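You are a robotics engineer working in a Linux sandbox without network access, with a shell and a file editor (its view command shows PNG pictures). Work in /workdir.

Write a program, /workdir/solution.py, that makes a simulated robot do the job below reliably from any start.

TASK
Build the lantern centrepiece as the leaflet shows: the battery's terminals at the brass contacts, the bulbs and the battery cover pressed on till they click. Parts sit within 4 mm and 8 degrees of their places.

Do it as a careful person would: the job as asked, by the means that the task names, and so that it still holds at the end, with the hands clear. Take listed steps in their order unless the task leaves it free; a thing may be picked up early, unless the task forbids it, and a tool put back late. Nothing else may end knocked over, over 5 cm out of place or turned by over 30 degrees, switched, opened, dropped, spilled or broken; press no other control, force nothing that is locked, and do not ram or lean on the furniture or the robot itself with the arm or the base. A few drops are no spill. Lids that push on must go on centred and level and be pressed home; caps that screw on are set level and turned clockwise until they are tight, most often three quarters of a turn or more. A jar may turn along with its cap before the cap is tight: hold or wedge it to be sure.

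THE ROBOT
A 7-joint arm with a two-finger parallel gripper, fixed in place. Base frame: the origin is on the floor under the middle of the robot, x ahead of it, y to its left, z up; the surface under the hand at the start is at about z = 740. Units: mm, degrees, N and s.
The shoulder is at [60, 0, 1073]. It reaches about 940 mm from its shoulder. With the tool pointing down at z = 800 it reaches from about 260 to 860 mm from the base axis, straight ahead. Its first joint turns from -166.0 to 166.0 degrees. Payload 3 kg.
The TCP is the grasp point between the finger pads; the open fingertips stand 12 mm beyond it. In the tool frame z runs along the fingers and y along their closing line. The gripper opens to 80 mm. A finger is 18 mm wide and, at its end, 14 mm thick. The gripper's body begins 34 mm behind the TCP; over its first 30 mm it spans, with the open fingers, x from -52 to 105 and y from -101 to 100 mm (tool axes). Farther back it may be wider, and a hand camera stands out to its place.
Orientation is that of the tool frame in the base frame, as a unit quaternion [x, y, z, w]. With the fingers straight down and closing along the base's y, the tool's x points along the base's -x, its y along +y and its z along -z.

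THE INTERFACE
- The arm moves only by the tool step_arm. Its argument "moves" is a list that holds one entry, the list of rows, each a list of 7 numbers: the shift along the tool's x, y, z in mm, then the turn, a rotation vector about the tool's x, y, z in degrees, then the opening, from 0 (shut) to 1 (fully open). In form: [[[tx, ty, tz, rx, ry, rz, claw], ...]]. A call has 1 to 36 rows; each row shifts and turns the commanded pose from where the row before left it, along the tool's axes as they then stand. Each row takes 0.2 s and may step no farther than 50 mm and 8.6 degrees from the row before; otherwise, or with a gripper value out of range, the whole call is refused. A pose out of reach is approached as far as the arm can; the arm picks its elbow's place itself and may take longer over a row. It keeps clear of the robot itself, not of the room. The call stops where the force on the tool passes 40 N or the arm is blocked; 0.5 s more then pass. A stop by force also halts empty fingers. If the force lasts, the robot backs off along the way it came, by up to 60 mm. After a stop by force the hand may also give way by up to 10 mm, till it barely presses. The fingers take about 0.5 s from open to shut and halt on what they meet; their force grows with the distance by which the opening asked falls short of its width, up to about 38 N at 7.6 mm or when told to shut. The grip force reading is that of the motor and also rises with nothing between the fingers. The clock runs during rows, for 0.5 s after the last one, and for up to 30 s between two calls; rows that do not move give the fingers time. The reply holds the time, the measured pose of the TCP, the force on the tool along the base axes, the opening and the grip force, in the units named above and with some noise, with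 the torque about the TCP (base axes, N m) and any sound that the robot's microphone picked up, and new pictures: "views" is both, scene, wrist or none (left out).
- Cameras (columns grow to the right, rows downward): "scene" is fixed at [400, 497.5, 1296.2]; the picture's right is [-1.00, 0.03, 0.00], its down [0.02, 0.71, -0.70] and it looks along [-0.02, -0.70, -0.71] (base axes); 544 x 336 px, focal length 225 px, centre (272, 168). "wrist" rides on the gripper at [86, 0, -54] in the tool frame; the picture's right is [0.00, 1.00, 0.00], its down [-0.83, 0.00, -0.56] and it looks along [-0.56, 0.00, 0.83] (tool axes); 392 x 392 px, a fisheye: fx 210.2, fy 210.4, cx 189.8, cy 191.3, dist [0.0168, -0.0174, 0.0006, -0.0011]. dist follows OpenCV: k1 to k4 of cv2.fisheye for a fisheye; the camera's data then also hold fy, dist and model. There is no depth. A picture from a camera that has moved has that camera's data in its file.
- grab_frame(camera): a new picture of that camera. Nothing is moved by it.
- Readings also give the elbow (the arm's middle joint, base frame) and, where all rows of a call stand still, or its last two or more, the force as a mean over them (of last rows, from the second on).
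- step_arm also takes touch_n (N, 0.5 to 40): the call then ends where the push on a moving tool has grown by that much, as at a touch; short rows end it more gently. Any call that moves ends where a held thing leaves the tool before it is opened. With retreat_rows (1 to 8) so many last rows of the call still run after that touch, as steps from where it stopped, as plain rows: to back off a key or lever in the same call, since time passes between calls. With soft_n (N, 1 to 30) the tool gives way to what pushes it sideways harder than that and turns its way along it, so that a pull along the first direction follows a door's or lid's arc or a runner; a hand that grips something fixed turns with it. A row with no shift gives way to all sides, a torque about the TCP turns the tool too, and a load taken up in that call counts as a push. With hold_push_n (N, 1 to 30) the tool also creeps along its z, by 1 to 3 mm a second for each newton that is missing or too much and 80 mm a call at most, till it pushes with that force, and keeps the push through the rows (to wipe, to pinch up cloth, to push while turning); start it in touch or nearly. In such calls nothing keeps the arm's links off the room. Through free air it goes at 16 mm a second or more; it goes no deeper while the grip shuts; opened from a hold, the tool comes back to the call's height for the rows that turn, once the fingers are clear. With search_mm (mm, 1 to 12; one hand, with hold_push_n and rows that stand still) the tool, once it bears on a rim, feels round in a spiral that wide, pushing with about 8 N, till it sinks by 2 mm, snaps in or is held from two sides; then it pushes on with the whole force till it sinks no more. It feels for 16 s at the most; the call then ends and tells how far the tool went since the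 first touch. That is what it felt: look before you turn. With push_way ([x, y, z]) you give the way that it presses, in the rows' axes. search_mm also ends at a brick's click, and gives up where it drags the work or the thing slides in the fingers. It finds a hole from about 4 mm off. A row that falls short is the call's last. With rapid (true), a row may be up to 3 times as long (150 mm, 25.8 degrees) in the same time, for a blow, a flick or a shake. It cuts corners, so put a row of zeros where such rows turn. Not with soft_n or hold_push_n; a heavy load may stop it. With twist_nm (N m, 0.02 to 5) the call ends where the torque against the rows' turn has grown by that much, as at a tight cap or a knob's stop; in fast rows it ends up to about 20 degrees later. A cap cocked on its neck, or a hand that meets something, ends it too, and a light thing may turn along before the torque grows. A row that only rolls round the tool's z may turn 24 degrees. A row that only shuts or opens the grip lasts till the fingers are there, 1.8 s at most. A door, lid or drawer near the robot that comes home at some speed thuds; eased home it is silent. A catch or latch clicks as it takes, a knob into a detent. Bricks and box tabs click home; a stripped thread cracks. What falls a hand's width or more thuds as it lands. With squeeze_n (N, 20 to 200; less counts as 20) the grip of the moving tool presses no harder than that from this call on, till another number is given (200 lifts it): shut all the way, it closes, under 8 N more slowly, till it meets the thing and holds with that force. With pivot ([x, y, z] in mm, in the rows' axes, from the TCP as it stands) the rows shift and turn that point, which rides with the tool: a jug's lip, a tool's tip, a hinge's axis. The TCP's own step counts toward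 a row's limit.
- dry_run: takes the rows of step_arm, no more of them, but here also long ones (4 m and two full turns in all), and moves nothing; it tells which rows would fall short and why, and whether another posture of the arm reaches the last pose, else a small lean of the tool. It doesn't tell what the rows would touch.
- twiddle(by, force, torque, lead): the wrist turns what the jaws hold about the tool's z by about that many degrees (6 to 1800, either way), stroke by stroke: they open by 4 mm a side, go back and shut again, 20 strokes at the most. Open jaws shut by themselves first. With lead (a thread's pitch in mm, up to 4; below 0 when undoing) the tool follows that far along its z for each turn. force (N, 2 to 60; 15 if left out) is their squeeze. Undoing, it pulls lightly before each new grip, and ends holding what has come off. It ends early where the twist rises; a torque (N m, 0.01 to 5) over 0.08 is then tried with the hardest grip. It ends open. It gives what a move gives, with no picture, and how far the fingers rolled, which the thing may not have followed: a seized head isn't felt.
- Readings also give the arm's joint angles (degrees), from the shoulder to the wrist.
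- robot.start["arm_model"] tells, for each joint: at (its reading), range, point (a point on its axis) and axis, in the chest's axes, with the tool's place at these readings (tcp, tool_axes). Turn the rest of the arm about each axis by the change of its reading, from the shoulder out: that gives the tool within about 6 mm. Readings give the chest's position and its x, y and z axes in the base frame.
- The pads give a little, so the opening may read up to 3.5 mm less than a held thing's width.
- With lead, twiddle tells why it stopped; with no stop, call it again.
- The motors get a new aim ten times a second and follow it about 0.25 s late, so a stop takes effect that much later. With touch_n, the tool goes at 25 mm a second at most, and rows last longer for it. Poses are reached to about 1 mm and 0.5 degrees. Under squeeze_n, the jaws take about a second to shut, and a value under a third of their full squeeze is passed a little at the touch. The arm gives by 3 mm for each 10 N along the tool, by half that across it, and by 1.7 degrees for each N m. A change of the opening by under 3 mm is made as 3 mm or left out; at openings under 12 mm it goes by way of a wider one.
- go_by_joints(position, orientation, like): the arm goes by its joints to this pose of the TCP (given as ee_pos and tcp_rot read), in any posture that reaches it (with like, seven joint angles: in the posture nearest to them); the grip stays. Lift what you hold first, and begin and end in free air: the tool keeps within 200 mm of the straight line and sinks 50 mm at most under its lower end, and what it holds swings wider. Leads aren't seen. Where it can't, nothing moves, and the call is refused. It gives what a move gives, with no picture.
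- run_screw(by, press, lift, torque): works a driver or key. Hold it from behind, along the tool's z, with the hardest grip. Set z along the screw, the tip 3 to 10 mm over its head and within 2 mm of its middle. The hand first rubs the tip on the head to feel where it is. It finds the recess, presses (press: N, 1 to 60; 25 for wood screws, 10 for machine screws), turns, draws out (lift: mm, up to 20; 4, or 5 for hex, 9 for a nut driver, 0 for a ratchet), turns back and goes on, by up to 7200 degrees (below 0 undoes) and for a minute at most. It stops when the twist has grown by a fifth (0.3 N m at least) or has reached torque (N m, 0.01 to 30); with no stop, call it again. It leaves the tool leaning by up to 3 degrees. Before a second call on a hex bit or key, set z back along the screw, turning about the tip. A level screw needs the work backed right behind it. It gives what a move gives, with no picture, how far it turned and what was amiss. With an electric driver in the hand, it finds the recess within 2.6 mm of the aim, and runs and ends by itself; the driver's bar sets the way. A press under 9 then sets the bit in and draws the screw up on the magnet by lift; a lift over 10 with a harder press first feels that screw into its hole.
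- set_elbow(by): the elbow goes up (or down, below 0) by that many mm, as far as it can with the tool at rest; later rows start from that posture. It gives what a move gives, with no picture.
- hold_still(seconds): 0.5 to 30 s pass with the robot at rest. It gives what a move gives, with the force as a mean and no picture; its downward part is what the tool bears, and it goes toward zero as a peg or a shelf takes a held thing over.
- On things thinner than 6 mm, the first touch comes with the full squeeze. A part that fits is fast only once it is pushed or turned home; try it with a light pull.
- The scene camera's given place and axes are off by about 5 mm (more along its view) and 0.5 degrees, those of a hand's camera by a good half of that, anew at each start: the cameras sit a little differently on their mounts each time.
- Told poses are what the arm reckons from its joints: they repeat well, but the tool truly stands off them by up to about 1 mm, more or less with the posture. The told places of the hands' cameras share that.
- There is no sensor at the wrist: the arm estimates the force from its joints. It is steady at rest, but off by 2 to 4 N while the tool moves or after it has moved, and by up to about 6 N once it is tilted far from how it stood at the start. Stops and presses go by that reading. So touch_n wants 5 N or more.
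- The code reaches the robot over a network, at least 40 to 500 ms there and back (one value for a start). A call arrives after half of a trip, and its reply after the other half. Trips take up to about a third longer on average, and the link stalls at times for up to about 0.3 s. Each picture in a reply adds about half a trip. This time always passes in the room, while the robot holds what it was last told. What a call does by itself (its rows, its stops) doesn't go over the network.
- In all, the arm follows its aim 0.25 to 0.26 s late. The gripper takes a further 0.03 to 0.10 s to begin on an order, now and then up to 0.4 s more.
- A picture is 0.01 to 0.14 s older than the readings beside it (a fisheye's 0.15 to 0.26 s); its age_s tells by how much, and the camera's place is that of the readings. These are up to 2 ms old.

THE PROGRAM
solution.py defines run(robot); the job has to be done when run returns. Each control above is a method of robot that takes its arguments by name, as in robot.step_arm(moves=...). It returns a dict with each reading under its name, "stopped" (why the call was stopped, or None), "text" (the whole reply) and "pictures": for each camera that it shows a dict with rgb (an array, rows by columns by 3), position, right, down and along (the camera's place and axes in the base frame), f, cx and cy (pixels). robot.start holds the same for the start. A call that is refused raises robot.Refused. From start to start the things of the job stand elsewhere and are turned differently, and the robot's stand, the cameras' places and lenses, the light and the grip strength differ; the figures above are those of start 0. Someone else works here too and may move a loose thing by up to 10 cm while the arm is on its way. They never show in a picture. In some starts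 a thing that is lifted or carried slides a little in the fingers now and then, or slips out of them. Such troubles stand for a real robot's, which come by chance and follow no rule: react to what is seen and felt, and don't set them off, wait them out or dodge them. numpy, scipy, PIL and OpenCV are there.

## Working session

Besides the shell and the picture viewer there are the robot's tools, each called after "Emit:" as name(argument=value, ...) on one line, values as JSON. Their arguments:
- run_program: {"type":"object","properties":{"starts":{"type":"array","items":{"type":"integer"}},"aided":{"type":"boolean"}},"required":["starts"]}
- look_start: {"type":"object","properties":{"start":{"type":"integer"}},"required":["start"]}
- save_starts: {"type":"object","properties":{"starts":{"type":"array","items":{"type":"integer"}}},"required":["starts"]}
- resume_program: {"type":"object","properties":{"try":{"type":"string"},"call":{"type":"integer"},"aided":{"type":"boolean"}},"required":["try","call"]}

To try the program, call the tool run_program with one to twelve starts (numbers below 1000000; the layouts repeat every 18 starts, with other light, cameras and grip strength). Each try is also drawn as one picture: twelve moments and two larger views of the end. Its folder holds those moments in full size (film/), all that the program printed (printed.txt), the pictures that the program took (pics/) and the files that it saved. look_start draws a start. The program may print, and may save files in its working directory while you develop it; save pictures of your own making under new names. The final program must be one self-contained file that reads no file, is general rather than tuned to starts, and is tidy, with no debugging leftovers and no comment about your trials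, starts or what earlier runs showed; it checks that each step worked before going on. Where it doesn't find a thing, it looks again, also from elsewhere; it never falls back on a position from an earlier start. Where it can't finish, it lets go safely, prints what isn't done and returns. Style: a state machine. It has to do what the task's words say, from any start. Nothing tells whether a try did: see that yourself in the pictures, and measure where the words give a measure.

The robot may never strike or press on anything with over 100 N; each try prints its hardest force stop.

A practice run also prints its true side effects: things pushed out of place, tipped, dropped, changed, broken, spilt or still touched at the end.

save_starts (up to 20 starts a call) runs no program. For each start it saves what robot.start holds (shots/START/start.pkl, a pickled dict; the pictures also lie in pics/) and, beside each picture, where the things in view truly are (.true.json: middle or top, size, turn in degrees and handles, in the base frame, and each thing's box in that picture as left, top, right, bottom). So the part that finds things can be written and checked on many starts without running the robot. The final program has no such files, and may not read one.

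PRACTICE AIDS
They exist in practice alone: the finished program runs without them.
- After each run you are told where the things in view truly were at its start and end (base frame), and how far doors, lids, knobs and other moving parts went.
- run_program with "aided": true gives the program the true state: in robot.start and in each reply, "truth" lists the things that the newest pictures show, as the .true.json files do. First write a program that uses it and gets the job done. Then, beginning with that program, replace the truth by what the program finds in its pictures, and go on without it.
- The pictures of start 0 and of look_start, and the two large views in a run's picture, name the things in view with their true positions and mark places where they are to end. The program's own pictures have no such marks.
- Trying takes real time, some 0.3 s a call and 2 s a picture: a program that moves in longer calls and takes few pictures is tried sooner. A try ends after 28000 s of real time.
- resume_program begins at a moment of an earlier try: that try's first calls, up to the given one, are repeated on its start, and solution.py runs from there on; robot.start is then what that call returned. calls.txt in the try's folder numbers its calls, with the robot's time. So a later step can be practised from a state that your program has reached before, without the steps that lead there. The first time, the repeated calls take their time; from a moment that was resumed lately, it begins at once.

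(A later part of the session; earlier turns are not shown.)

```bash
cd /workdir; cat src/c_find.py src/d_arm.py
```

```text
# ---------------------------------------------------------------- finding things

ON_TABLE = (12, 12, 1, 0, 0, 30)
TRUSTED = 0.31
# The kinds that a patch of these colours may be.
FAMILIES = [
    (("red",), ("red lantern",)),
    (("yellow",), ("yellow lantern",)),
    (("brass",), tuple(HEAD_TOP)),
    (("navy", "yellow"), ("battery",)),
    (("white",), ("white lantern",)),
    (("white", "cream"), ("bulb",)),
    (("black",), ("cover", "holder")),
    (("wood",), ("foot",)),
]


def lying(kind, lean):
    """The pose of a thing tipped over by this angle, with its lowest point on z = 0."""
    pose = turn(y=lean) @ shift(*-MIDDLE[kind])
    return shift(z=-min(apply(pose, piece.corners)[:, 2].min() for piece in SHAPES[kind])) @ pose


@lru_cache(maxsize=None)
def resting_poses(kind):
    """The ways in which a kind may rest with its middle over the origin: (pose, does its turn show)."""
    upright = shift(*-MIDDLE[kind][:2])
    if kind in HEAD_TOP:
        return [(upright, False), (lying(kind, 90 - np.degrees(np.arctan(8 / (HEAD_TOP[kind] - 12)))), True)]
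    if kind == "bulb" or kind in LANTERNS:
        return [(upright, False), (lying(kind, 90), True)]
    return [(upright, True)]


def table_colour(views):
    """The colour of the bare table: the commonest grey among the lighter pixels that look down."""
    samples = []
    for view in views:
        grid = np.array(list(product(range(60, 330, 6), range(40, 230, 6))))
        samples.append(view.image[grid[:, 1], grid[:, 0]])
    samples = np.vstack(samples)
    grey = samples[np.ptp(samples, axis=1) < 0.22 * samples.mean(1)]
    light = grey[grey.mean(1) > 0.65 * np.percentile(grey.mean(1), 85)]
    return np.median(light, axis=0)


def filled(mask):
    outlines, _ = cv2.findContours(mask.astype(np.uint8), cv2.RETR_EXTERNAL, cv2.CHAIN_APPROX_SIMPLE)
    return cv2.drawContours(np.zeros(mask.shape, np.uint8), outlines, -1, 1, cv2.FILLED) > 0


def grown(mask, pixels):
    return cv2.dilate(mask.astype(np.uint8), np.ones((2 * pixels + 1,) * 2, np.uint8)) > 0


class Overview:
    """A picture from well above the table, sorted into colours."""

    def __init__(self, view, white, table):
        self.view, self.table = view, table
        self.back, self.eye = inv(view.camera), view.camera[:3, 3]
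        self.size = view.image.shape[:2]
        pixels = np.mgrid[:self.size[0], :self.size[1]][::-1].transpose(1, 2, 0)
        rays = view.rays(pixels[::2, ::2])
        shown = view.shows(1000 * rays.reshape(-1, 3)).reshape(rays.shape[:2])
        shown &= rays @ view.camera[2, :3] < -0.45
        self.shown = ~grown(cv2.resize((~shown).astype(np.uint8), self.size[::-1]), 2)
        if view.held:
            self.shown &= ~grown(self.paint(view.held), 6)
        self.colours = self.sort_colours(cv2.GaussianBlur(view.image, (0, 0), 0.7) / white)

    def sort_colours(self, image):
        r, g, b = (image + 0.05).transpose(2, 0, 1)
        warm, red, light = (r - b) / (r + b), (r - g) / (r + g), image.mean(2)
        plain = self.shown & (abs(warm) < 0.035)
        dither = np.where(np.indices(self.size).sum(0) % 2, 255, 0)
        levels = np.where(plain, np.clip(150 * light, 1, 254), dither).astype(np.uint8)

        def against_table(span):
            window = 2 * int(span * self.view.focal[0] / (self.eye[2] - self.table) / 2) + 1
            return 150 * light / np.clip(cv2.medianBlur(levels, min(window, 151)), 40, 200)

        near, wide = against_table(55), against_table(130)
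        clipped = self.view.image[..., 0] > 248
        return {
            "red": (red > 0.28) & (warm > 0.3),
            "wood": (warm > 0.1) & ((red > 0.3 * warm) | clipped) & (red < 0.33),
            "yellow": (warm > 0.2) & (red < 0.3 * warm + 0.01) & (wide > 0.45),
            "brass": ((warm > 0.16) | clipped & (warm > 0.04)) & (red < 0.4 * warm + 0.02),
            "cream": (warm > 0.045) & (warm < 0.22) & (near > 0.85) & (wide > 0.7),
            "white": (abs(warm) < 0.1) & (wide > 0.8) & ((near > 1.1) | (wide > 1.2) | (warm > 0.025) & (near > 0.9)),
            "navy": filled(~grown(~grown((warm < -0.035) & (wide < 0.95), 2), 2)),
            "black": (wide < 0.62) & (warm > -0.08) & (warm < 0.17),
            "hole": wide < 0.8,
            "light": light > 0.75,
            "table": plain & (light > 0.45) & (near > 0.8) & (near < 1.15),
            "paper": (light > 1.17) | (warm > 0.03) & (light > 0.85),
        }

    def paint(self, thing):
        """For each pixel, the number (from 1) of the thing's piece that it would show."""
        canvas = np.zeros(self.size, np.uint8)
        pose = self.back @ thing.pose
        eye = inv(pose)[:3, 3]
        for number, piece in enumerate(thing.shape, 1):
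            if piece.colour == "hole" and thing.shape[0].hides(eye, piece.centre[None])[0]:
                continue
            points = apply(pose, piece.points if piece.radius > 60 else piece.corners)
            points = points[points[:, 2] > 0]
            if len(points):
                outline = cv2.convexHull((8 * self.view.pixels(points)).round().astype(np.int32))
                cv2.fillConvexPoly(canvas, outline, number, shift=3)
        return canvas

    def shows_table_at(self, spot):
        column, row = self.view.pixels(apply(self.back, [*spot[:2], self.table])).round().astype(int)
        near = np.s_[max(row - 15, 0):max(row + 15, 0), max(column - 15, 0):max(column + 15, 0)]
        return (self.shown[near] & self.colours["light"][near]).sum() > 400

    def open_to_view(self, things):
        covered = np.zeros(self.size, bool)
        for thing in things:
            covered |= self.paint(thing) > 0
        return self.shown & ~grown(covered, 1)

    def sees(self, thing, others=()):
        """Whether nearly all of the thing is in the picture, near enough and not covered."""
        corners = apply(thing.pose, np.vstack([piece.corners[::3 if len(piece.corners) > 8 else 1]
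                                               for piece in thing.shape]))
        columns, rows = self.view.pixels(apply(self.back, corners)).round().astype(int).T
        inside = self.shown[np.clip(rows, 0, self.size[0] - 1), np.clip(columns, 0, self.size[1] - 1)]
        if inside.mean() < 0.85 or norm(thing.centre - self.eye) > 520:
            return False
        return (inside & ~hidden(self.eye, corners + 2 * UP, others, 0)).mean() > 0.8

    def likeness(self, thing, free):
        """How well the colours inside the thing's outline are its own, and those around it are not."""
        canvas = self.paint(thing)
        inside = np.flatnonzero((canvas > 0) & free)
        around = np.flatnonzero(grown(canvas, 3) & ~grown(canvas, 1) & free)
        if not len(inside) or not len(around):
            return 0.0
        own = [self.colours[piece.colour] for piece in thing.shape]
        right = sum(mask.flat[inside[canvas.flat[inside] == number]].sum() for number, mask in enumerate(own, 1))
        return right / len(inside) * (1 - own[0].flat[around].mean())

    def laid_over(self, thing, free, patch):
        """The thing shifted on the table till its middle in the picture is that of the patch."""
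        for _ in range(2):
            where = np.flatnonzero(self.paint(thing))
            where = where[free.flat[where]]
            if len(where):
                middles = [np.mean(np.unravel_index(p, self.size), axis=1)[::-1] for p in (where, patch)]
                spots = self.view.on_level(middles, thing.centre[2])
                thing.pose = shift(*(spots[1] - spots[0])) @ thing.pose
        return thing

    def explanations(self, patch, kinds, free):
        """Things that would look like this patch of pixels."""
        pixels = np.transpose(np.unravel_index(patch, self.size))[:, ::-1]
        for kind in kinds:
            for pose, turn_shows in resting_poses(kind):
                spot = self.view.on_level(pixels.mean(0), self.table + apply(pose, MIDDLE[kind])[2])
                place = shift(spot[0], spot[1], self.table)
                if not 0.45 < len(patch) / max(np.count_nonzero(self.paint(Thing(kind, place @ pose))), 1) < 1.9:
                    continue
                yaws = [0]
                if turn_shows:
                    outline = self.view.on_level(pixels, spot[2])[:, :2].astype(np.float32)
                    yaws = cv2.minAreaRect(outline)[2] + np.arange(0, 360, 90 if kind in ("foot", "holder") else 30)
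                guesses = [self.laid_over(Thing(kind, place @ turn(z=yaw) @ pose), free, patch) for yaw in yaws]
                rough = [self.likeness(guess, free) for guess in guesses]
                for k in np.argsort(rough)[::-1][:4 if kind == "cover" else 2]:
                    if rough[k] > max(0.25, max(rough) - 0.1):
                        yield guesses[k]

    def leaflet_guesses(self):
        """Leaflets that stand on a long straight border of a big pale patch, facing the robot."""
        mask = ~grown(~grown(self.colours["paper"] & self.shown, 2), 4)
        outlines, _ = cv2.findContours(grown(mask, 2).astype(np.uint8), cv2.RETR_EXTERNAL, cv2.CHAIN_APPROX_NONE)
        for outline in outlines:
            if cv2.contourArea(outline) > 2500:
                spots = self.view.on_level(outline[:, 0], self.table)[:, :2].astype(np.float32)
                corners = cv2.approxPolyDP(cv2.convexHull(spots, clockwise=True), 8, True)[:, 0]
                for left, right in zip(np.roll(corners, -1, axis=0), corners):
                    yaw = heading(right - left)
                    if 130 < norm(right - left) < 460 and angle(turn(z=yaw)[:2, 1], left + right) < 55:
                        for end, side in ((left, 1), (right, -1)):
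                            yield Thing("leaflet", shift(*end, self.table) @ turn(z=yaw) @ shift(x=210 * side))

    def guesses(self, known, wanted):
        """Things of the wanted kinds that may explain what the known ones leave over in this picture."""
        free = self.open_to_view(known)
        for colours, kinds in FAMILIES:
            mask = np.any([self.colours[colour] for colour in colours], axis=0) & free
            mask = filled(~grown(~grown(mask, 1), 1)) & free
            _, labels, stats, _ = cv2.connectedComponentsWithStats(mask.astype(np.uint8))
            for label in 1 + np.flatnonzero(stats[1:, cv2.CC_STAT_AREA] > 25):
                patch = labels == label
                rim = grown(patch, 5) & ~grown(patch, 2) & free
                if rim.any() and self.colours["table"][rim].mean() > 0.4:
                    yield from self.explanations(np.flatnonzero(patch), [k for k in kinds if k in wanted], free)


def alike(a, b, distance=5):
    """Whether two guesses are the same thing in the same pose."""
    axis = 0 if a.kind in ("foot", "holder", "battery", "cover") else 2
    askew = angle(a.pose[:3, axis], b.pose[:3, axis])
    if a.kind in ("holder", "cover") + LANTERNS:
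        askew = min(askew, 180 - askew)
    return a.kind == b.kind and norm(a.centre - b.centre) < distance and askew < 20


def overlap(a, b):
    """Whether two things would stand inside each other."""
    def reaches_into(one, other):
        points = apply(inv(other.pose) @ one.pose, [piece.centre for piece in one.shape])
        return any(((points @ piece.planes[:, :3].T + piece.planes[:, 3]).max(1) < 3).any() for piece in other.shape)
    return reaches_into(a, b) or reaches_into(b, a)


def trust(thing, overviews, others):
    """Refines the thing's pose in the pictures that show it, and tells how well two or more bear it out."""
    overviews = [overview for overview in overviews if overview.sees(thing, others)]
    overviews = sorted(overviews, key=lambda overview: norm(overview.eye - thing.centre))[:4]
    if len(overviews) < 2 or np.median([o.likeness(thing, o.shown) for o in overviews]) < 0.12:
        return 0.0
    pose, shares = locate(thing, [o.view for o in overviews], ON_TABLE, others)
    scores = shares * [o.likeness(Thing(thing.kind, pose), o.shown) for o in overviews]
    thing.pose = slid(thing.pose, pose)
    return np.sort(scores)[-3:].prod() ** (1 / min(len(scores), 3))


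def find_things(overviews, known, wanted):
    """As many of the wanted things (a count for each kind) as the pictures show, the surest first."""
    found, wanted = [], Counter(wanted)
    for _ in range(2):
        guesses = []
        for overview in overviews:
            for guess in overview.guesses(known + found, +wanted):
                if not any(alike(guess, other, 3) for other in guesses):
                    guesses.append(guess)
        scores = [trust(guess, overviews, known + found) for guess in guesses]
        for k in np.argsort(scores)[::-1]:
            guess = guesses[k]
            if scores[k] > TRUSTED and wanted[guess.kind] > 0 and not any(overlap(guess, t) for t in known + found):
                found.append(guess)
                wanted[guess.kind] -= 1
        if not +wanted:
            break
    return found


def find_leaflet(overviews):
    """The leaflet whose sheet is pale, with bare table around it, in all the pictures; or None."""
    def score(leaflet):
        inside = around = 0
        for overview in overviews:
            sheet = overview.paint(leaflet) > 0
            pale = overview.colours["paper"]
            inside += (2 * pale[sheet & overview.shown] - 1.0).sum()
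            around += pale[grown(sheet, 10) & ~grown(sheet, 2) & overview.shown].sum()
        return inside - 2 * around

    guesses = [guess for overview in overviews for guess in overview.leaflet_guesses()]
    leaflet = max(guesses, key=score, default=None)
    if leaflet is None or score(leaflet) < 2000:
        return None
    views = [overview.view for overview in overviews if overview.paint(leaflet).any()]
    leaflet.pose, _ = locate(leaflet, views, (35, 35, 1, 0, 0, 10), reaches=(10, 6, 4, 2))
    return leaflet


# ---------------------------------------------------------------- the arm

class Trouble(Exception):
    """A move did not go as planned."""


class Kinematics:
    """The arm's joints and the tool's pose, for many poses at once."""

    def __init__(self, start):
        model = start["arm_model"]
        chest = shift(*start["chest position"])
        chest[:3, :3] = np.transpose(start["chest axes"])
        self.rest = np.array(model["at"])
        self.low, self.high = np.transpose(model["range"])
        self.points = apply(chest, model["point"])
        self.axes = unit(np.array(model["axis"]) @ chest[:3, :3].T)
        tool = shift(*model["tcp"])
        tool[:3, :3] = Rotation.from_matrix(np.transpose(model["tool_axes"])).as_matrix()
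        self.tool = chest @ tool
        self.shoulder = self.points[0]

    def forward(self, joints):
        """The tool's poses, and a point on each joint's axis and that axis."""
        chain, points, axes = np.tile(np.eye(4), (len(joints), 1, 1)), [], []
        for point, axis, change in zip(self.points, self.axes, np.radians(joints - self.rest).T):
            points.append(chain[:, :3, :3] @ point + chain[:, :3, 3])
            axes.append(chain[:, :3, :3] @ axis)
            cross = np.cross(np.eye(3), axis)
            change = change[:, None, None]
            chain[:, :3, :3] = chain[:, :3, :3] @ (
                np.eye(3) + np.sin(change) * cross + (1 - np.cos(change)) * (cross @ cross))
            chain[:, :3, 3] = points[-1] - chain[:, :3, :3] @ point
        return chain @ self.tool, np.stack(points, 1), np.stack(axes, 1)

    def inverse(self, tools, like=None):
        """Joints for these poses with the elbow up, and which of the poses they reach with room to spare."""
        if like is None:
            bearing = heading((tools[:, :3, 3] - self.shoulder).T)
            joints = np.tile([0, 25, 0, 115, 0, 40, 0.0], (len(tools), 1))
            joints[:, 0] = bearing
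            joints[:, 6] = (bearing + 90 - heading(tools[:, :3, 1].T) + 225) % 360 - 225
        else:
            joints = np.broadcast_to(like, (len(tools), 7)).astype(float)
        for round_ in range(40):
            reached, points, axes = self.forward(joints)
            spin = Rotation.from_matrix(tools[:, :3, :3] @ reached[:, :3, :3].transpose(0, 2, 1)).as_rotvec()
            error = np.hstack([(tools - reached)[:, :3, 3] / 300, spin])[..., None]
            slopes = np.dstack([np.cross(axes, reached[:, None, :3, 3] - points) / 300, axes])
            ease = 0.5 * (np.maximum(self.low + 20 - joints, 0) - np.maximum(joints - self.high + 20, 0))
            ease[:, 2] -= 0.15 * joints[:, 2]
            ease = np.radians(ease)[..., None] * (round_ < 30)
            across = slopes.transpose(0, 2, 1)
            step = (ease + slopes @ np.linalg.solve(across @ slopes + 1e-3 * np.eye(6), error - across @ ease))[..., 0]
            step *= 0.3 / np.maximum(abs(step).max(1, keepdims=True), 0.3)
            joints = np.clip(joints + np.degrees(step), self.low + 6, self.high - 6)
        return joints, (norm(error[..., 0], axis=1) < 0.002) & (joints[:, 3] > 33)

    def around_shoulder(self, bearing, radius, z):
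        return shift(*self.shoulder[:2], z) @ turn(z=bearing) @ shift(radius)

    def polar(self, point):
        offset = (point[:2] - self.shoulder[:2])
        return heading(offset), norm(offset)


class Arm:
    """The robot's controls in terms of poses."""

    def __init__(self, robot):
        self.robot = robot
        self.opening, self.clicks = 1.0, 0
        self.read(robot.start)

    def read(self, reply):
        self.pose = shift(*reply["ee_pos"])
        self.pose[:3, :3] = Rotation.from_quat(reply["tcp_rot"]).as_matrix()
        self.joints, self.gap = np.array(reply["joint angles"]), reply["finger_gap"]
        self.force = np.array(reply["wrist_force"])
        self.stopped = reply.get("stopped")
        sounds = [line for line in reply.get("text", "").splitlines() if line.startswith("heard")]
        self.clicks += any("snap" in line or "click" in line for line in sounds)

    def step(self, rows, **options):
        rows = [[float(value) for value in row] + [self.opening] for row in rows]
        for first in range(0, len(rows), 36):
            self.read(self.robot.step_arm(moves=[rows[first:first + 36]], views="none", **options))
            if self.stopped:
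                break

    def slide(self, goal, pace=25, **options):
        """Moves the tool straight to the goal, by `pace` mm a row; tells whether nothing stopped it."""
        way = goal[:3, 3] - self.pose[:3, 3]
        spin = difference(np.eye(4), inv(self.pose) @ goal)[3:]
        count = max(1, int(np.ceil(max(norm(way) / pace, norm(spin) / 6))))
        self.step([[*(way @ (self.pose @ turn(*spin * k / count))[:3, :3] / count), *spin / count]
                   for k in range(count)], **options)
        return not self.stopped

    def swing(self, goal, joints):
        """Goes to the goal by the joints, into this posture."""
        try:
            self.read(self.robot.go_by_joints(position=goal[:3, 3].tolist(), like=joints.tolist(),
                                              orientation=Rotation.from_matrix(goal[:3, :3]).as_quat().tolist()))
        except self.robot.Refused as refusal:
            raise Trouble(f"a move was refused: {refusal}") from refusal

    def jaws(self, gap, **options):
        self.opening = float(np.clip(gap / 80, 0, 1))
        self.step(np.zeros((2, 6)), **options)

    def picture(self):
        self.read(self.robot.hold_still(seconds=0.5))
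        return self.robot.grab_frame(camera="wrist")["pictures"]["wrist"]
```

```bash
cd /workdir; cat src/e_plan.py
```

```text
# ---------------------------------------------------------------- grips and free space

GATE = 105
TIP_CORNERS = np.array(box((-9, 9), (0,), (-6, 12)), float)


def tip_depth(tool, up=UP):
    """How far the fingertips reach below the TCP."""
    return -(TIP_CORNERS @ tool[:3, :3].T @ up).min()


@dataclass
class Grip:
    """The tool's pose in a thing's frame, the width held, and how much it is disliked."""
    pose: np.ndarray
    width: float
    cost: float
    for_fitting: bool = True


def box_grips(floor, sides):
    """Grips on a flat thing from above, with the fingertips `floor` over its underside."""
    for (yaw, width, cost), half_turn, tilt in product(sides, (0, 180), (0, -10, 10, -20, 20, -30, 30, 40)):
        tool = hand(yaw + half_turn, tilt)
        yield Grip(shift(z=floor + tip_depth(tool)) @ tool, width, cost + abs(tilt) / 5)


def round_grips(thing, table):
    """Grips across the axis of a stem, bulb or lantern, standing or lying."""
    def height(tool):
        if thing.kind == "bulb":
            return 1.8 + tip_depth(tool)
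        return HEAD_TOP[thing.kind] - 5 if thing.kind in HEAD_TOP else 23.5

    width = 15.5 if thing.kind == "bulb" else 27 if thing.kind in HEAD_TOP else 51
    if thing.pose[2, 2] > 0.8:
        for yaw, tilt in product(range(0, 360, 15), (0, 15, -15, 30, -30, 42, -42, 52, -52)):
            tool = hand(yaw, tilt)
            yield Grip(shift(z=height(tool)) @ tool, width, abs(tilt) / 6)
            if abs(tilt) > 40 and thing.kind != "bulb":
                yield Grip(shift(z=height(tool)) @ tool @ shift(z=-6), width, 8 + abs(tilt) / 6, False)
        return
    upward = heading(thing.pose[2, :3])
    for half_turn, tilt in product((0, 180), (-45, -38, -53, -62, -75, -90, -110, -125, 60, 68, 78, 90, 110, 135)):
        tool = hand(upward + half_turn, tilt)
        tool = thing.pose @ shift(z=height(tool)) @ tool
        if tool[2, 2] < -0.4:
            tool[2, 3] = max(tool[2, 3], table + 1.6 + tip_depth(tool))
            yield Grip(inv(thing.pose) @ tool, width, abs(tilt + 45) / 6 if tilt < 0 else tilt / 12, abs(tilt) < 95)
    if thing.kind == "bulb":
        for half_turn, tilt in product((90, -90), (0, -15, -28, 15, 30, 45)):
            tool = shift(*thing.centre) @ hand(heading(thing.pose[:3, 2]) + half_turn, tilt)
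            tool[2, 3] = table + 1.6 + tip_depth(tool)
            yield Grip(inv(thing.pose) @ tool, 28, 6 + abs(tilt) / 10, False)


def grips(thing, table):
    if thing.kind == "battery":
        return list(box_grips(8.5, [(0, 26, 0), (90, 47, 3)]))
    if thing.kind == "cover":
        return list(box_grips(7.8, [(0, 13.5, 0), (90, 31.5, 3)]))
    return list(round_grips(thing, table))


@lru_cache(maxsize=None)
def skin(kind):
    """Points spread over the surface of a kind."""
    spacing = {"leaflet": 14, "foot": 9, "holder": 9}.get(kind, 5)
    points = []
    for piece in SHAPES[kind]:
        for triangle in piece.corners[ConvexHull(piece.corners).simplices]:
            count = int(1.5 * np.ptp(triangle, axis=0).max() / spacing) + 1
            points += [np.array([i, j, count - i - j]) / count @ triangle
                       for i in range(count + 1) for j in range(count + 1 - i)]
    points = np.array(points)
    points = points[np.argsort(-norm(points - MIDDLE[kind], axis=1))]
    return points[np.unique((points / spacing).round(), axis=0, return_index=True)[1]]


def cloud(things):
    return np.vstack([np.zeros((0, 3))] + [apply(thing.pose, skin(thing.kind)) for thing in things])


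# Boxes in the tool's frame, as ranges of x, y and z: body, connector, camera and its stalk.
BODY = np.array([[(-32, 32), (-103, 103), (-100, -34)], [(-54, -30), (-45, 45), (-105, -47)],
                 [(72, 106), (-20, 20), (-80, -47)], [(30, 95), (-20, 20), (-105, -62)]], float)


def finger_boxes(least, most):
    """The room that the fingers take while their gap goes from `most` to `least`."""
    return np.array([[(-9, 9), sorted([side * (least / 2 + inner), side * (most / 2 + outer)]), z]
                     for side in (-1, 1) for inner, outer, z in ((0, 14.5, (-8, 12)), (5, 28, (-34, -7)))], float)


def held_box(held):
    points = apply(held.pose, skin(held.kind))
    return np.stack([points.min(0), points.max(0)], 1)[None]


def box_clearance(tools, boxes, points):
    """For each pose of the tool, the least distance (up to 60) from its boxes to the points."""
    least = np.full(len(tools), 60.0)
    middles, halves = boxes.mean(2), np.ptp(boxes, axis=2) / 2
    bound = (norm(middles, axis=1) + norm(halves, axis=1)).max() + 60
    for k, tool in enumerate(tools):
        offsets = points - tool[:3, 3]
        local = offsets[np.einsum("ij,ij->i", offsets, offsets) < bound ** 2] @ tool[:3, :3]
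        if len(local):
            outside = np.maximum(abs(local[:, None] - middles) - halves, 0)
            least[k] = min(60, np.sqrt(np.einsum("ijk,ijk->ij", outside, outside).min()))
    return least


def lowest(tools, boxes):
    """The height of the boxes' lowest corner for each pose of the tool."""
    corners = np.vstack([box(*ranges) for ranges in boxes])
    return (tools[:, 2, :3] @ corners.T).min(1) + tools[:, 2, 3]


@dataclass
class Stance:
    """A pose of the tool, the arm's joints for it, and how much it is disliked."""
    tool: np.ndarray
    joints: np.ndarray
    cost: float


class Space:
    """Where the arm can be among the things on the table."""

    def __init__(self, kinematics, table, things):
        self.kinematics, self.table, self.things = kinematics, table, things

    def arm_clearance(self, joints, points):
        """How far the wrist and the forearm stay from the points, the table and the robot's own column."""
        tools, joint_points, _ = self.kinematics.forward(joints)
        elbow, wrist = joint_points[:, 3], joint_points[:, 5]
        balls = np.stack([tools[:, :3, 3] - behind * tools[:, :3, 2] for behind in (124, 166, 207, 248)]
                         + [wrist + share * (elbow - wrist) for share in (0, 0.2, 0.4)], 1)
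        radii = np.array([50, 56, 56, 52, 85, 80, 70])
        least = np.minimum(balls[..., 2] - self.table, norm((balls - self.kinematics.shoulder)[..., :2], axis=2) - 115)
        least[:, 5:] = balls[:, 5:, 2] - self.table
        if len(points):
            least = np.minimum(least, KDTree(points).query(balls, distance_upper_bound=160)[0])
        return (least - radii).min(1)

    def stances(self, tools, width, touched, rise=GATE):
        """For each pose, a Stance if the hand can come down to it and work on `touched` there, else None."""
        tools = np.array(tools)
        joints, good = self.kinematics.inverse(tools)
        good[good] = self.kinematics.inverse(shift(z=rise) @ tools[good], joints[good])[1] if good.any() else []
        room = np.where(good, lowest(tools, BODY) - self.table, -1)
        everything, others = cloud(self.things), cloud([t for t in self.things if t not in touched])
        fingers = finger_boxes(width, open_gap(width))
        if good.any():
            room[good] = np.minimum(room[good], self.arm_clearance(joints[good], everything))
        for z in (0, 25, 55):
            for boxes, points in ((fingers, others), (BODY, everything)):
                good = room > 3
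                room[good] = np.minimum(room[good], box_clearance(shift(z=z) @ tools[good], boxes, points))
        to_limit = np.minimum(joints - self.kinematics.low, self.kinematics.high - joints).min(1)
        costs = (np.maximum(18 - room, 0) ** 2 / 12 + np.maximum(62 - joints[:, 3], 0) / 4
                 + np.maximum(25 - to_limit, 0) / 2 + abs(joints[:, 6] + 30) / 150 + abs(joints[:, 4]) / 60)
        return [Stance(*entry) if fits else None for fits, *entry in zip(room > 3, tools, joints, costs)]

    def route(self, start, start_joints, goal, gap, held):
        """Two poses over the start and the goal between which the arm swings clear of everything."""
        points = cloud(self.things)
        boxes = np.vstack([BODY, finger_boxes(gap, gap)] + ([held_box(held)] if held else []))
        ends, postures = np.array([start, goal.tool]), np.array([start_joints, goal.joints])
        inward = unit((self.kinematics.shoulder - ends[:, :3, 3]) * [1, 1, 0])
        for level, drawn_in in product(ends[:, 2, 3].min() + np.arange(0, 300, 30), (0, 60, 130)):
            raised = ends.copy()
            raised[:, 2, 3] = np.maximum(raised[:, 2, 3], level)
            far = norm((ends[:, :3, 3] - self.kinematics.shoulder)[:, :2], axis=1) > 640
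            raised[:, :3, 3] += drawn_in * inward * far[:, None]
            joints, good = self.kinematics.inverse(raised, postures)
            if not good.all():
                continue
            swing = np.linspace(*joints, 24)
            tools = self.kinematics.forward(swing)[0]
            ramps = np.vstack([np.linspace(end, top, 5)[1:] for end, top in zip(ends, raised)])
            room = np.minimum(box_clearance(tools, boxes, points), lowest(tools, boxes) - self.table - 25)
            if min(room.min(), self.arm_clearance(swing, points).min()) > 20:
                if not drawn_in or box_clearance(ramps, boxes, points).min() > 8:
                    return raised[0], swing, raised[1]
        raise Trouble("no free way for the arm")


def open_gap(width):
    return min(width + 19, 78)


def best(stances):
    return min(filter(None, stances), key=lambda stance: stance.cost, default=None)
```

```bash
cd /workdir; cat src/f_job.py
```

```text
# ---------------------------------------------------------------- the job

@dataclass(eq=False)
class Slot:
    """A place in the centrepiece: `seat` is its pose on the foot or on the part in the slot `on`."""
    kind: str
    seat: np.ndarray
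    entry: float
    on: "Slot" = None
    clicks: bool = False
    part: Thing = None
    tries: int = 0

    def turns(self):
        return {"battery": [0], "cover": [0, 180]}.get(self.kind, range(0, 360, 15))


def leaflet_slots():
    """The places in the order of the leaflet's steps; within a step the low outer ones come first."""
    row = [(0, "short stem", "white lantern"), (4, "short stem", "white lantern"),
           (1, "medium stem", "yellow lantern"), (3, "medium stem", "yellow lantern"),
           (2, "long stem", "red lantern")]
    stems = [Slot(kind, shift(*HOLES[hole], SOCKET_FLOOR), 20) for hole, kind, _ in row]
    tops = [shift(z=HEAD_TOP[stem.kind]) for stem in stems]
    return [Slot("battery", shift(0, POCKET_Y, SOCKET_FLOOR), 20),
            Slot("cover", shift(0, POCKET_Y, 25.3), 3, clicks=True), *stems,
            *(Slot("bulb", top, PIN, stem, clicks=True) for stem, top in zip(stems, tops)),
            *(Slot(kind, top, 29, stem) for stem, top, (_, _, kind) in zip(stems, tops, row))]


@dataclass
class Plan:
    """How to take a part, and where to put it aside if it cannot go straight to its slot."""
    part: Thing
    grip: Grip
    stance: Stance
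    cost: float
    aside: bool = False


class State(Enum):
    SURVEY = auto()
    CALIBRATE = auto()
    CHOOSE = auto()
    SEARCH = auto()
    APPROACH = auto()
    GRASP = auto()
    CARRY = auto()
    INSERT = auto()
    RELEASE = auto()
    PUT_ASIDE = auto()
    RECOVER = auto()
    INSPECT = auto()
    GIVE_UP = auto()
    DONE = auto()


class Builder:
    """The state machine; each state is a method that returns the next state."""

    def __init__(self, robot):
        self.arm, self.kinematics = Arm(robot), Kinematics(robot.start)
        self.mount, self.table, self.white = MOUNT, TABLE, None
        self.slots, self.slot, self.plan = leaflet_slots(), None, None
        self.foot, self.leaflet, self.loose = None, None, []
        self.held, self.held_width = None, 0.0
        self.views, self.stance = [], None
        self.suspect_spot = None
        self.surveys = self.searches = self.troubles = 0

    def run(self):
        state = State.SURVEY
        while state is not State.DONE:
            try:
                state = getattr(self, state.name.lower())()
            except Trouble as trouble:
                print(f"{state.name.lower()}: {trouble}")
                self.troubles += 1
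                state = State.DONE if state is State.GIVE_UP else State.GIVE_UP if self.troubles > 25 else State.RECOVER
        missing = Counter(slot.kind for slot in self.slots if not slot.part)
        print("Not fitted: " + ", ".join(f"{count} x {kind}" for kind, count in missing.items())
              if missing else "The centrepiece is built.")

    # ---- what is where

    def fitted(self):
        return [slot.part for slot in self.slots if slot.part]

    def things(self, *but):
        everything = [self.foot, self.leaflet, *self.loose, *self.fitted()]
        return [thing for thing in everything if thing and thing not in but]

    def space(self, *but):
        return Space(self.kinematics, self.table, self.things(*but))

    def unaccounted(self):
        """How many of each kind are neither on the table, in the hand nor fitted."""
        expected = Counter([slot.kind for slot in self.slots if not slot.part] + ["holder"])
        return expected - Counter(thing.kind for thing in self.loose + [self.held] if thing)

    def seat(self, slot):
        return (slot.on.part if slot.on else self.foot).pose @ slot.seat

    def move_foot(self, pose):
        change = pose @ inv(self.foot.pose)
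        for thing in [self.foot, *self.fitted()]:
            thing.pose = change @ thing.pose

    # ---- moving and looking

    def look(self):
        return View(self.arm.picture(), self.arm.gap, self.mount, self.held)

    def overview(self, view):
        return Overview(view, self.white, self.table)

    def check_hold(self):
        if self.held and self.arm.gap < self.held_width - max(4, 0.15 * self.held_width):
            kind, self.held = self.held.kind, None
            raise Trouble(f"the {kind} is no longer between the fingers")

    def slide(self, goal, pace=25, **options):
        """A straight move through free air."""
        for _ in range(2):
            free = self.arm.slide(goal, pace, **options)
            self.check_hold()
            if not free:
                raise Trouble(f"the hand was stopped: {self.arm.stopped}")
            if norm(goal[:3, 3] - self.arm.pose[:3, 3]) < 4:
                return
        raise Trouble("the hand fell short of its aim")

    def rise(self, by, pace=25):
        self.slide(shift(z=by) @ self.arm.pose, pace)

    def travel(self, stance, above=0.0):
        """Takes the hand over everything to a point above the stance."""
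        goal = Stance(shift(z=above) @ stance.tool, stance.joints, 0)
        first, swing, last = self.space().route(self.arm.pose, self.arm.joints, goal, self.arm.gap, self.held)
        if norm(first[:3, 3] - self.arm.pose[:3, 3]) > 5:
            self.slide(first, 35)
        legs = int(abs(swing[-1, 0] - swing[0, 0]) // 45) + 1
        for joints in np.linspace(swing[0], swing[-1], legs + 1)[1:]:
            self.arm.swing(self.kinematics.forward(joints[None])[0][0], joints)
            self.check_hold()
            if self.arm.stopped:
                raise Trouble(f"the arm was stopped: {self.arm.stopped}")
        if norm(last[:3, 3] - goal.tool[:3, 3]) > 1:
            self.slide(goal.tool, 30)

    def views_from(self, tools):
        views = []
        for stance in filter(None, self.space().stances(tools, 61, (), rise=0) if tools else ()):
            self.travel(stance)
            views.append(self.look())
        return views

    def lookout(self, bearing, radius, height, tilt):
        return self.kinematics.around_shoulder(bearing, radius, self.table + height) @ hand(0, tilt)

    def views_around(self, spot, variant=0):
        """Pictures of a spot and its surroundings from three places."""
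        bearing, radius = self.kinematics.polar(spot)
        radius = np.clip(radius - 20 - 50 * (variant % 2), 360, 690)
        aside = np.degrees((85 + 35 * (variant % 3)) / radius)
        return self.views_from([self.lookout(bearing + side * aside, radius + out, 235, 10 if radius < 600 else 0)
                                for side, out in ((-1, 0), (0, -45), (1, 0))])

    def sweep(self, variant):
        """Pictures of the whole table: an inner ring, then an outer one wherever the table reaches that far."""
        offset = (0, 0.5, -0.3)[variant % 3]
        views = self.views_from([self.lookout(25 * (k + offset), 470 - 40 * (variant % 2), 260, 10)
                                 for k in range(-3, 4)])
        if self.white is None:
            self.white = table_colour(views)
        inner = [self.overview(view) for view in views]
        bearings = [b for b in 15 * (np.arange(6, -7, -1) + offset) if any(
            overview.shows_table_at(self.kinematics.around_shoulder(b, radius, 0)[:3, 3])
            for overview in inner for radius in (620, 690))]
        return views + self.views_from([self.lookout(b, 690 - 30 * (variant % 2), 290, 0) for b in bearings])

    def take_stock(self, views):
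        """Brings the map up to date with these pictures."""
        overviews = [self.overview(view) for view in views]
        for thing in [self.foot, *self.loose]:
            others = self.things(thing)
            seen = [o for o in overviews if o.sees(thing, () if thing is self.foot else others)]
            checked = Thing(thing.kind, thing.pose)
            if len(seen) < 2 or trust(checked, seen, others) > 0.7 * TRUSTED:
                if thing is not self.foot:
                    thing.pose = checked.pose
            elif thing is self.foot:
                for foot in find_things(overviews, [self.leaflet] * bool(self.leaflet), ["foot"]):
                    self.move_foot(foot.pose)
            else:
                self.loose.remove(thing)
        if self.unaccounted():
            self.loose += find_things(overviews, self.things(), self.unaccounted())

    # ---- planning

    def placings(self, held, width, poses, touched, but=()):
        """Stances that bring the held thing into any of these poses."""
        tools = [pose @ inv(held.pose) for pose in poses]
        return self.space(*but).stances(tools, width, touched, GATE - 20)

    def fitting_stance(self, slot, held, width, but=()):
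        """The best way to hold this thing into its slot, or None."""
        seat = self.seat(slot)
        seat = shift(*seat[:3, 3]) @ turn(z=heading(self.foot.pose[:3, 0]))
        if slot.kind == "battery":
            seat = shift(z=max(0, 21.4 + tip_depth(inv(held.pose)) - inv(held.pose)[2, 3])) @ seat
        touched = [slot.on.part] if slot.on else [self.foot] + self.fitted()[:2]
        if slot.kind in LANTERNS:
            touched += [other.part for other in self.slots if other.on is slot.on]
        return best(self.placings(held, width, [seat @ turn(z=yaw) for yaw in slot.turns()], touched, but))

    def ways_to_take(self, part, but=()):
        plans, options = [], grips(part, self.table)
        for width in {grip.width for grip in options}:
            group = [grip for grip in options if grip.width == width]
            stances = self.space(*but).stances([part.pose @ grip.pose for grip in group], width, [part])
            plans += [Plan(part, grip, stance, grip.cost + stance.cost)
                      for grip, stance in zip(group, stances) if stance]
        return sorted(plans, key=lambda plan: plan.cost)

    def direct_plan(self, slot, part, plans):
        """The cheapest of these plans by which the part also goes into the slot."""
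        chosen, tried = None, set()
        for plan in plans:
            if chosen and plan.cost > chosen.cost:
                break
            key = tuple((plan.grip.pose[2] if len(slot.turns()) > 2 else plan.grip.pose).round(2).flat)
            if plan.grip.for_fitting and key not in tried:
                tried.add(key)
                stance = self.fitting_stance(slot, Thing(part.kind, inv(plan.grip.pose)), plan.grip.width, [part])
                if stance and (not chosen or plan.cost + stance.cost < chosen.cost):
                    chosen = Plan(part, plan.grip, plan.stance, plan.cost + stance.cost)
        return chosen

    def free_spots(self):
        """Places on the table between the things, easy to reach, the roomiest first."""
        points = cloud(self.things())[:, :2]
        sides = ConvexHull(cloud([self.foot, *self.loose] + [self.leaflet] * bool(self.leaflet))[:, :2]).equations
        spots = np.array([self.kinematics.around_shoulder(bearing, radius, self.table)[:3, 3]
                          for bearing, radius in product(range(-90, 91, 4), range(380, 700, 25))])
        spots = spots[(spots[:, :2] @ sides[:, :2].T + sides[:, 2]).max(1) < 0]
        room = KDTree(points).query(spots[:, :2])[0]
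        remote = abs(norm((spots - self.kinematics.shoulder)[:, :2], axis=1) - 500)
        return spots[np.argsort(remote / 6 - np.minimum(room, 110))]

    # ---- states

    def survey(self):
        self.arm.jaws(80)
        self.views = self.sweep(self.surveys)
        self.surveys += 1
        overviews = [self.overview(view) for view in self.views]
        self.leaflet = self.leaflet or find_leaflet(overviews)
        for self.foot in find_things(overviews, self.things(), ["foot"]):
            return State.CALIBRATE
        return State.SURVEY if self.surveys < 3 else State.GIVE_UP

    def calibrate(self):
        bearing, _ = self.kinematics.polar(self.foot.centre)
        views = self.views_from([
            shift(*self.foot.centre[:2], self.table + height) @ turn(z=bearing + yaw) @ shift(out) @ hand(0, tilt)
            for yaw, tilt, out, height in ((-90, 20, 10, 170), (0, 0, 50, 180), (80, 20, 10, 170), (170, 0, 50, 180))])
        self.mount, self.foot.pose, support = calibrate(self.foot, views, [])
        if support < 0.5:
            self.mount, self.foot = MOUNT, None
            return State.SURVEY if self.surveys < 3 else State.GIVE_UP
        self.table = self.foot.pose[2, 3]
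        for view in self.views + views:
            view.mount = self.mount
        self.take_stock(self.views + views)
        if self.unaccounted():
            self.take_stock(self.views + self.sweep(self.surveys))
        return State.CHOOSE

    def choose(self):
        self.slot = next((slot for slot in self.slots if not slot.part), None)
        if not self.slot:
            return State.INSPECT
        parts = [thing for thing in self.loose if thing.kind == self.slot.kind]
        if not parts:
            return State.SEARCH
        self.slot.tries += 1
        if self.slot.tries > 9:
            return State.GIVE_UP
        ways = {part: self.ways_to_take(part) for part in parts}
        direct = [self.direct_plan(self.slot, part, plans) for part, plans in ways.items()]
        self.plan = best(direct)
        if not self.plan or self.plan.cost > 22 and self.slot.tries == 1:
            detour = best(plans[0] for plans in ways.values() if plans)
            if detour and (not self.plan or detour.cost + 12 < self.plan.cost):
                self.plan, detour.aside = detour, True
        self.plan = self.plan or self.way_to_clear(parts)
        return State.APPROACH if self.plan else State.GIVE_UP

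    def way_to_clear(self, parts):
        """A plan to put aside a loose part that is in the way of one of these."""
        for part in parts:
            near = sorted((t for t in self.loose if t is not part and t.kind != "holder"),
                          key=lambda thing: norm(thing.centre - part.centre))[:3]
            for group in [[thing] for thing in near] + [near]:
                if self.ways_to_take(part, group):
                    plan = best(plans[0] for plans in map(self.ways_to_take, group) if plans)
                    if plan:
                        plan.aside = True
                        return plan
        return None

    def search(self):
        """Looks again: around the spot where something has changed, and over the whole table if need be."""
        self.searches += 1
        if self.searches > 14:
            return State.GIVE_UP
        lacking = self.unaccounted() if self.suspect_spot is not None else Counter()
        views = []
        if self.suspect_spot is not None:
            views = self.views_around(self.suspect_spot, self.searches)
            self.take_stock(views)
        if not views or self.unaccounted() - Counter(["holder"]):
            self.take_stock(views + self.sweep(self.searches))
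        self.suspect_spot = None
        return State.CARRY if self.held else State.CHOOSE

    def approach(self):
        """Goes over the part and makes sure that it and its neighbours are still where they were."""
        part, grip = self.plan.part, self.plan.grip
        if self.arm.gap < 60:
            self.arm.jaws(70)
        self.travel(self.plan.stance, GATE)
        high = self.look()
        overview = self.overview(high)
        for thing in self.loose:
            others = self.things(thing)
            if thing is part or norm(thing.centre - part.centre) < 220 and overview.sees(thing, others):
                pose, support = locate(thing, [high], (3, 3, 0.7, 0, 0, 8), others, (6, 4, 2.5, 1.5))
                likeness = overview.likeness(Thing(thing.kind, pose), overview.shown)
                if support[0] < 0.25 or support[0] * likeness < 0.08:
                    print(f"the {thing.kind} is not where it was seen")
                    self.suspect_spot = thing.centre
                    return State.SEARCH
                if thing is part:
                    part.pose = self.without_spin(part, pose)
        self.arm.opening = open_gap(grip.width) / 80
        self.slide(shift(z=38) @ part.pose @ grip.pose)
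        pose, support = locate(part, [high, self.look()], (2, 2, 0.5, 0, 0, 4), self.things(part), (4, 2.5, 1.5))
        if support[1] < 0.2:
            print(f"the {part.kind} is not under the hand")
            self.suspect_spot = part.centre
            self.rise(GATE - 38)
            return State.SEARCH
        pose[2, 3] = part.pose[2, 3]
        part.pose = self.without_spin(part, pose)
        return State.GRASP

    def without_spin(self, part, pose):
        """The new pose, on the table as before; a standing round part keeps its old turn."""
        if part.kind not in ("battery", "cover") and part.pose[2, 2] > 0.8:
            return shift(*(pose - part.pose)[:2, 3]) @ part.pose
        return shift(z=part.pose[2, 3] - pose[2, 3]) @ pose

    def grasp(self):
        part, grip = self.plan.part, self.plan.grip
        goal = part.pose @ grip.pose
        self.slide(shift(z=4) @ goal, 5, touch_n=9)
        self.arm.slide(goal, 2, touch_n=9)
        self.arm.jaws(0, squeeze_n=20)
        if part.kind not in LANTERNS:
            self.arm.jaws(0, squeeze_n=200)
        if abs(self.arm.gap - grip.width) > 3.5:
            raise Trouble(f"the fingers did not close on the {part.kind}")
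        along = (inv(self.arm.pose) @ goal)[:3, 3]
        self.held, self.held_width = Thing(part.kind, shift(along[0], 0, along[2]) @ inv(grip.pose)), self.arm.gap
        self.loose.remove(part)
        self.rise(15, 8)
        self.rise(GATE - 15)
        self.measure_hold([self.look()])
        return State.PUT_ASIDE if self.plan.aside else State.CARRY

    def measure_hold(self, views):
        """Finds how the held part sits in the fingers; tells whether it has slid."""
        pose, support = locate_in_hand(self.held, views, (0.5, 0.25, 0.5, 0.4, 0.8, 0.4))
        self.held = Thing(self.held.kind, pose)
        for view in views:
            view.held = Thing(self.held.kind, view.tool @ pose)
        return False

    def carry(self):
        """Brings the part over its slot and measures both once more."""
        slot = self.slot
        self.stance = self.fitting_stance(slot, self.held, self.held_width)
        if not self.stance:
            return State.PUT_ASIDE
        self.travel(self.stance, slot.entry + 45)
        self.views = [self.look()]
        self.measure_hold(self.views)
        pose, support = locate(self.foot, self.views, (2, 2, 0, 0, 0, 0.5), self.fitted() + self.loose, (5, 3, 2, 1.5))
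        if support[0] < 0.35:
            print("the foot is not where it was seen")
            self.suspect_spot = self.foot.centre
            self.rise(40)
            return State.SEARCH
        self.move_foot(pose)
        return State.INSERT

    def aim(self):
        """The tool's pose in which the held part sits in its slot, near the chosen stance."""
        seat = self.seat(self.slot)
        planned = self.stance.tool @ self.held.pose
        if len(self.slot.turns()) > 2:
            spin = heading((inv(seat) @ planned)[:3, 0])
        else:
            spin = min(self.slot.turns(), key=lambda yaw: angle((seat @ turn(z=yaw))[:3, 0], planned[:3, 0]))
        return seat @ turn(z=spin) @ inv(self.held.pose)

    def measure_slot(self, views):
        others = self.fitted() + self.loose
        pose, support = locate(self.foot, views[-1:], (1, 1, 0, 0, 0, 0.3), others, (3, 2, 1.5))
        self.move_foot(pose)
        if self.slot.on:
            stem = self.slot.on.part
            upright = Thing(stem.kind, self.seat(self.slot.on))
            pose, support = locate(upright, views, (0.4, 0.4, 0.4, 0.8, 0.8, 0), self.things(stem), (4, 2.5, 1.5),
                                   upright.pose[:3, 3])
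            stem.pose = pose

    def insert(self):
        slot = self.slot
        self.slide(shift(z=slot.entry + 12) @ self.aim(), 12)
        self.views.append(self.look())
        self.measure_hold(self.views[-1:])
        self.measure_slot(self.views)
        goal = self.aim()
        stop_at = 0.0
        if slot.kind == "battery":
            stop_at = max(0, self.foot.pose[2, 3] + FOOT_TOP + 1.4 + tip_depth(goal) - goal[2, 3])
        rings = [(0, 0)] + [(1.0, a) for a in range(0, 360, 90)] + [(1.9, a) for a in range(45, 405, 60)]
        for radius, bearing in rings:
            tried = shift(*radius * turn(z=heading(goal[:3, 1]) + 90 + bearing)[:2, 0]) @ goal
            for height in (5, 2.5, 1.5):
                self.arm.slide(shift(z=slot.entry + height) @ tried, 4)
            self.check_hold()
            clicks = self.arm.clicks
            self.arm.slide(shift(z=stop_at - (0 if stop_at else 4)) @ tried, 1.5, touch_n=12 if slot.kind in HEAD_TOP else 7)
            self.check_hold()
            short = self.arm.pose[2, 3] - goal[2, 3] - stop_at
            if slot.clicks and short < 5:
                self.press()
                if self.arm.clicks > clicks:
                    return State.RELEASE
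            elif short < 2.5:
                return State.RELEASE
        self.rise(slot.entry + 30)
        return State.PUT_ASIDE

    def press(self):
        """Pushes straight down until there is a click, then takes the load off."""
        clicks, before = self.arm.clicks, self.arm.force
        down = -self.arm.pose[2, :3]
        way = down * [0.5, 0.5, 1]
        way /= way @ down
        for _ in range(12):
            self.arm.step([[*0.8 * way, 0, 0, 0]] * 2)
            self.check_hold()
            if self.arm.clicks > clicks or self.arm.stopped or self.arm.force[2] > 32:
                break
        for _ in range(4):
            if self.arm.force[2] < 5:
                break
            self.arm.step([[*-0.2 * (self.arm.force[2] - 2) * way, 0, 0, 0]])

    def release(self):
        slot = self.slot
        self.held = None
        self.arm.jaws(open_gap(self.held_width))
        slot.part = Thing(slot.kind, self.seat(slot))
        self.rise(40, 10)
        view = self.look()
        pose, support = locate(slot.part, [view], (2, 2, 1, 0, 0, 0), self.things(slot.part))
        self.rise(45)
        print(f"{slot.kind} fitted")
        return State.CHOOSE

    def put_aside(self):
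        """Sets the held part down on a free spot, from where it can be taken better."""
        kind = self.held.kind
        up = (self.arm.pose @ self.held.pose)[2, :3]
        attitudes = [pose @ turn(z=spin) for pose, _ in resting_poses(kind)
                     for spin in ([0] if pose[2, 2] > 0.8 else [heading(pose[2, :3]) - heading(up)])]
        attitudes.sort(key=lambda pose: angle(pose[2, :3], up))
        for spot, attitude in product(self.free_spots()[:24:3], attitudes):
            poses = [shift(*spot) @ turn(z=yaw) @ attitude for yaw in range(0, 360, 30)]
            options = [(stance, pose) for stance, pose in zip(self.placings(self.held, self.held_width, poses, ()), poses)
                       if stance]
            for stance, pose in sorted(options, key=lambda option: option[0].cost)[:4]:
                part = Thing(kind, pose)
                if kind != self.slot.kind or self.direct_plan(self.slot, part, self.ways_to_take(part)):
                    self.travel(stance, GATE - 20)
                    self.slide(shift(z=8) @ stance.tool)
                    self.arm.slide(shift(z=-3) @ stance.tool, 1, touch_n=6)
                    self.held = None
                    self.arm.jaws(open_gap(self.held_width))
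                    self.loose.append(part)
                    self.rise(40, 10)
                    self.rise(GATE - 40)
                    print(f"{kind} put aside")
                    return State.CHOOSE
        return State.GIVE_UP

    def recover(self):
        """Gets the hand clear after a mishap, and looks at what has changed."""
        self.suspect_spot = self.arm.pose[:3, 3]
        if not self.held:
            self.arm.jaws(max(self.arm.gap, open_gap(self.plan.grip.width)) if self.plan else 80)
        if self.arm.pose[2, 3] < self.table + 180:
            self.arm.slide(shift(z=self.table + 180 - self.arm.pose[2, 3]) @ self.arm.pose, 15)
        return State.SEARCH if self.foot else State.SURVEY

    def inspect(self):
        self.arm.jaws(80)
        self.views_around(self.foot.centre)
        return State.DONE

    def give_up(self):
        return State.DONE


def run(robot):
    Builder(robot).run()
```

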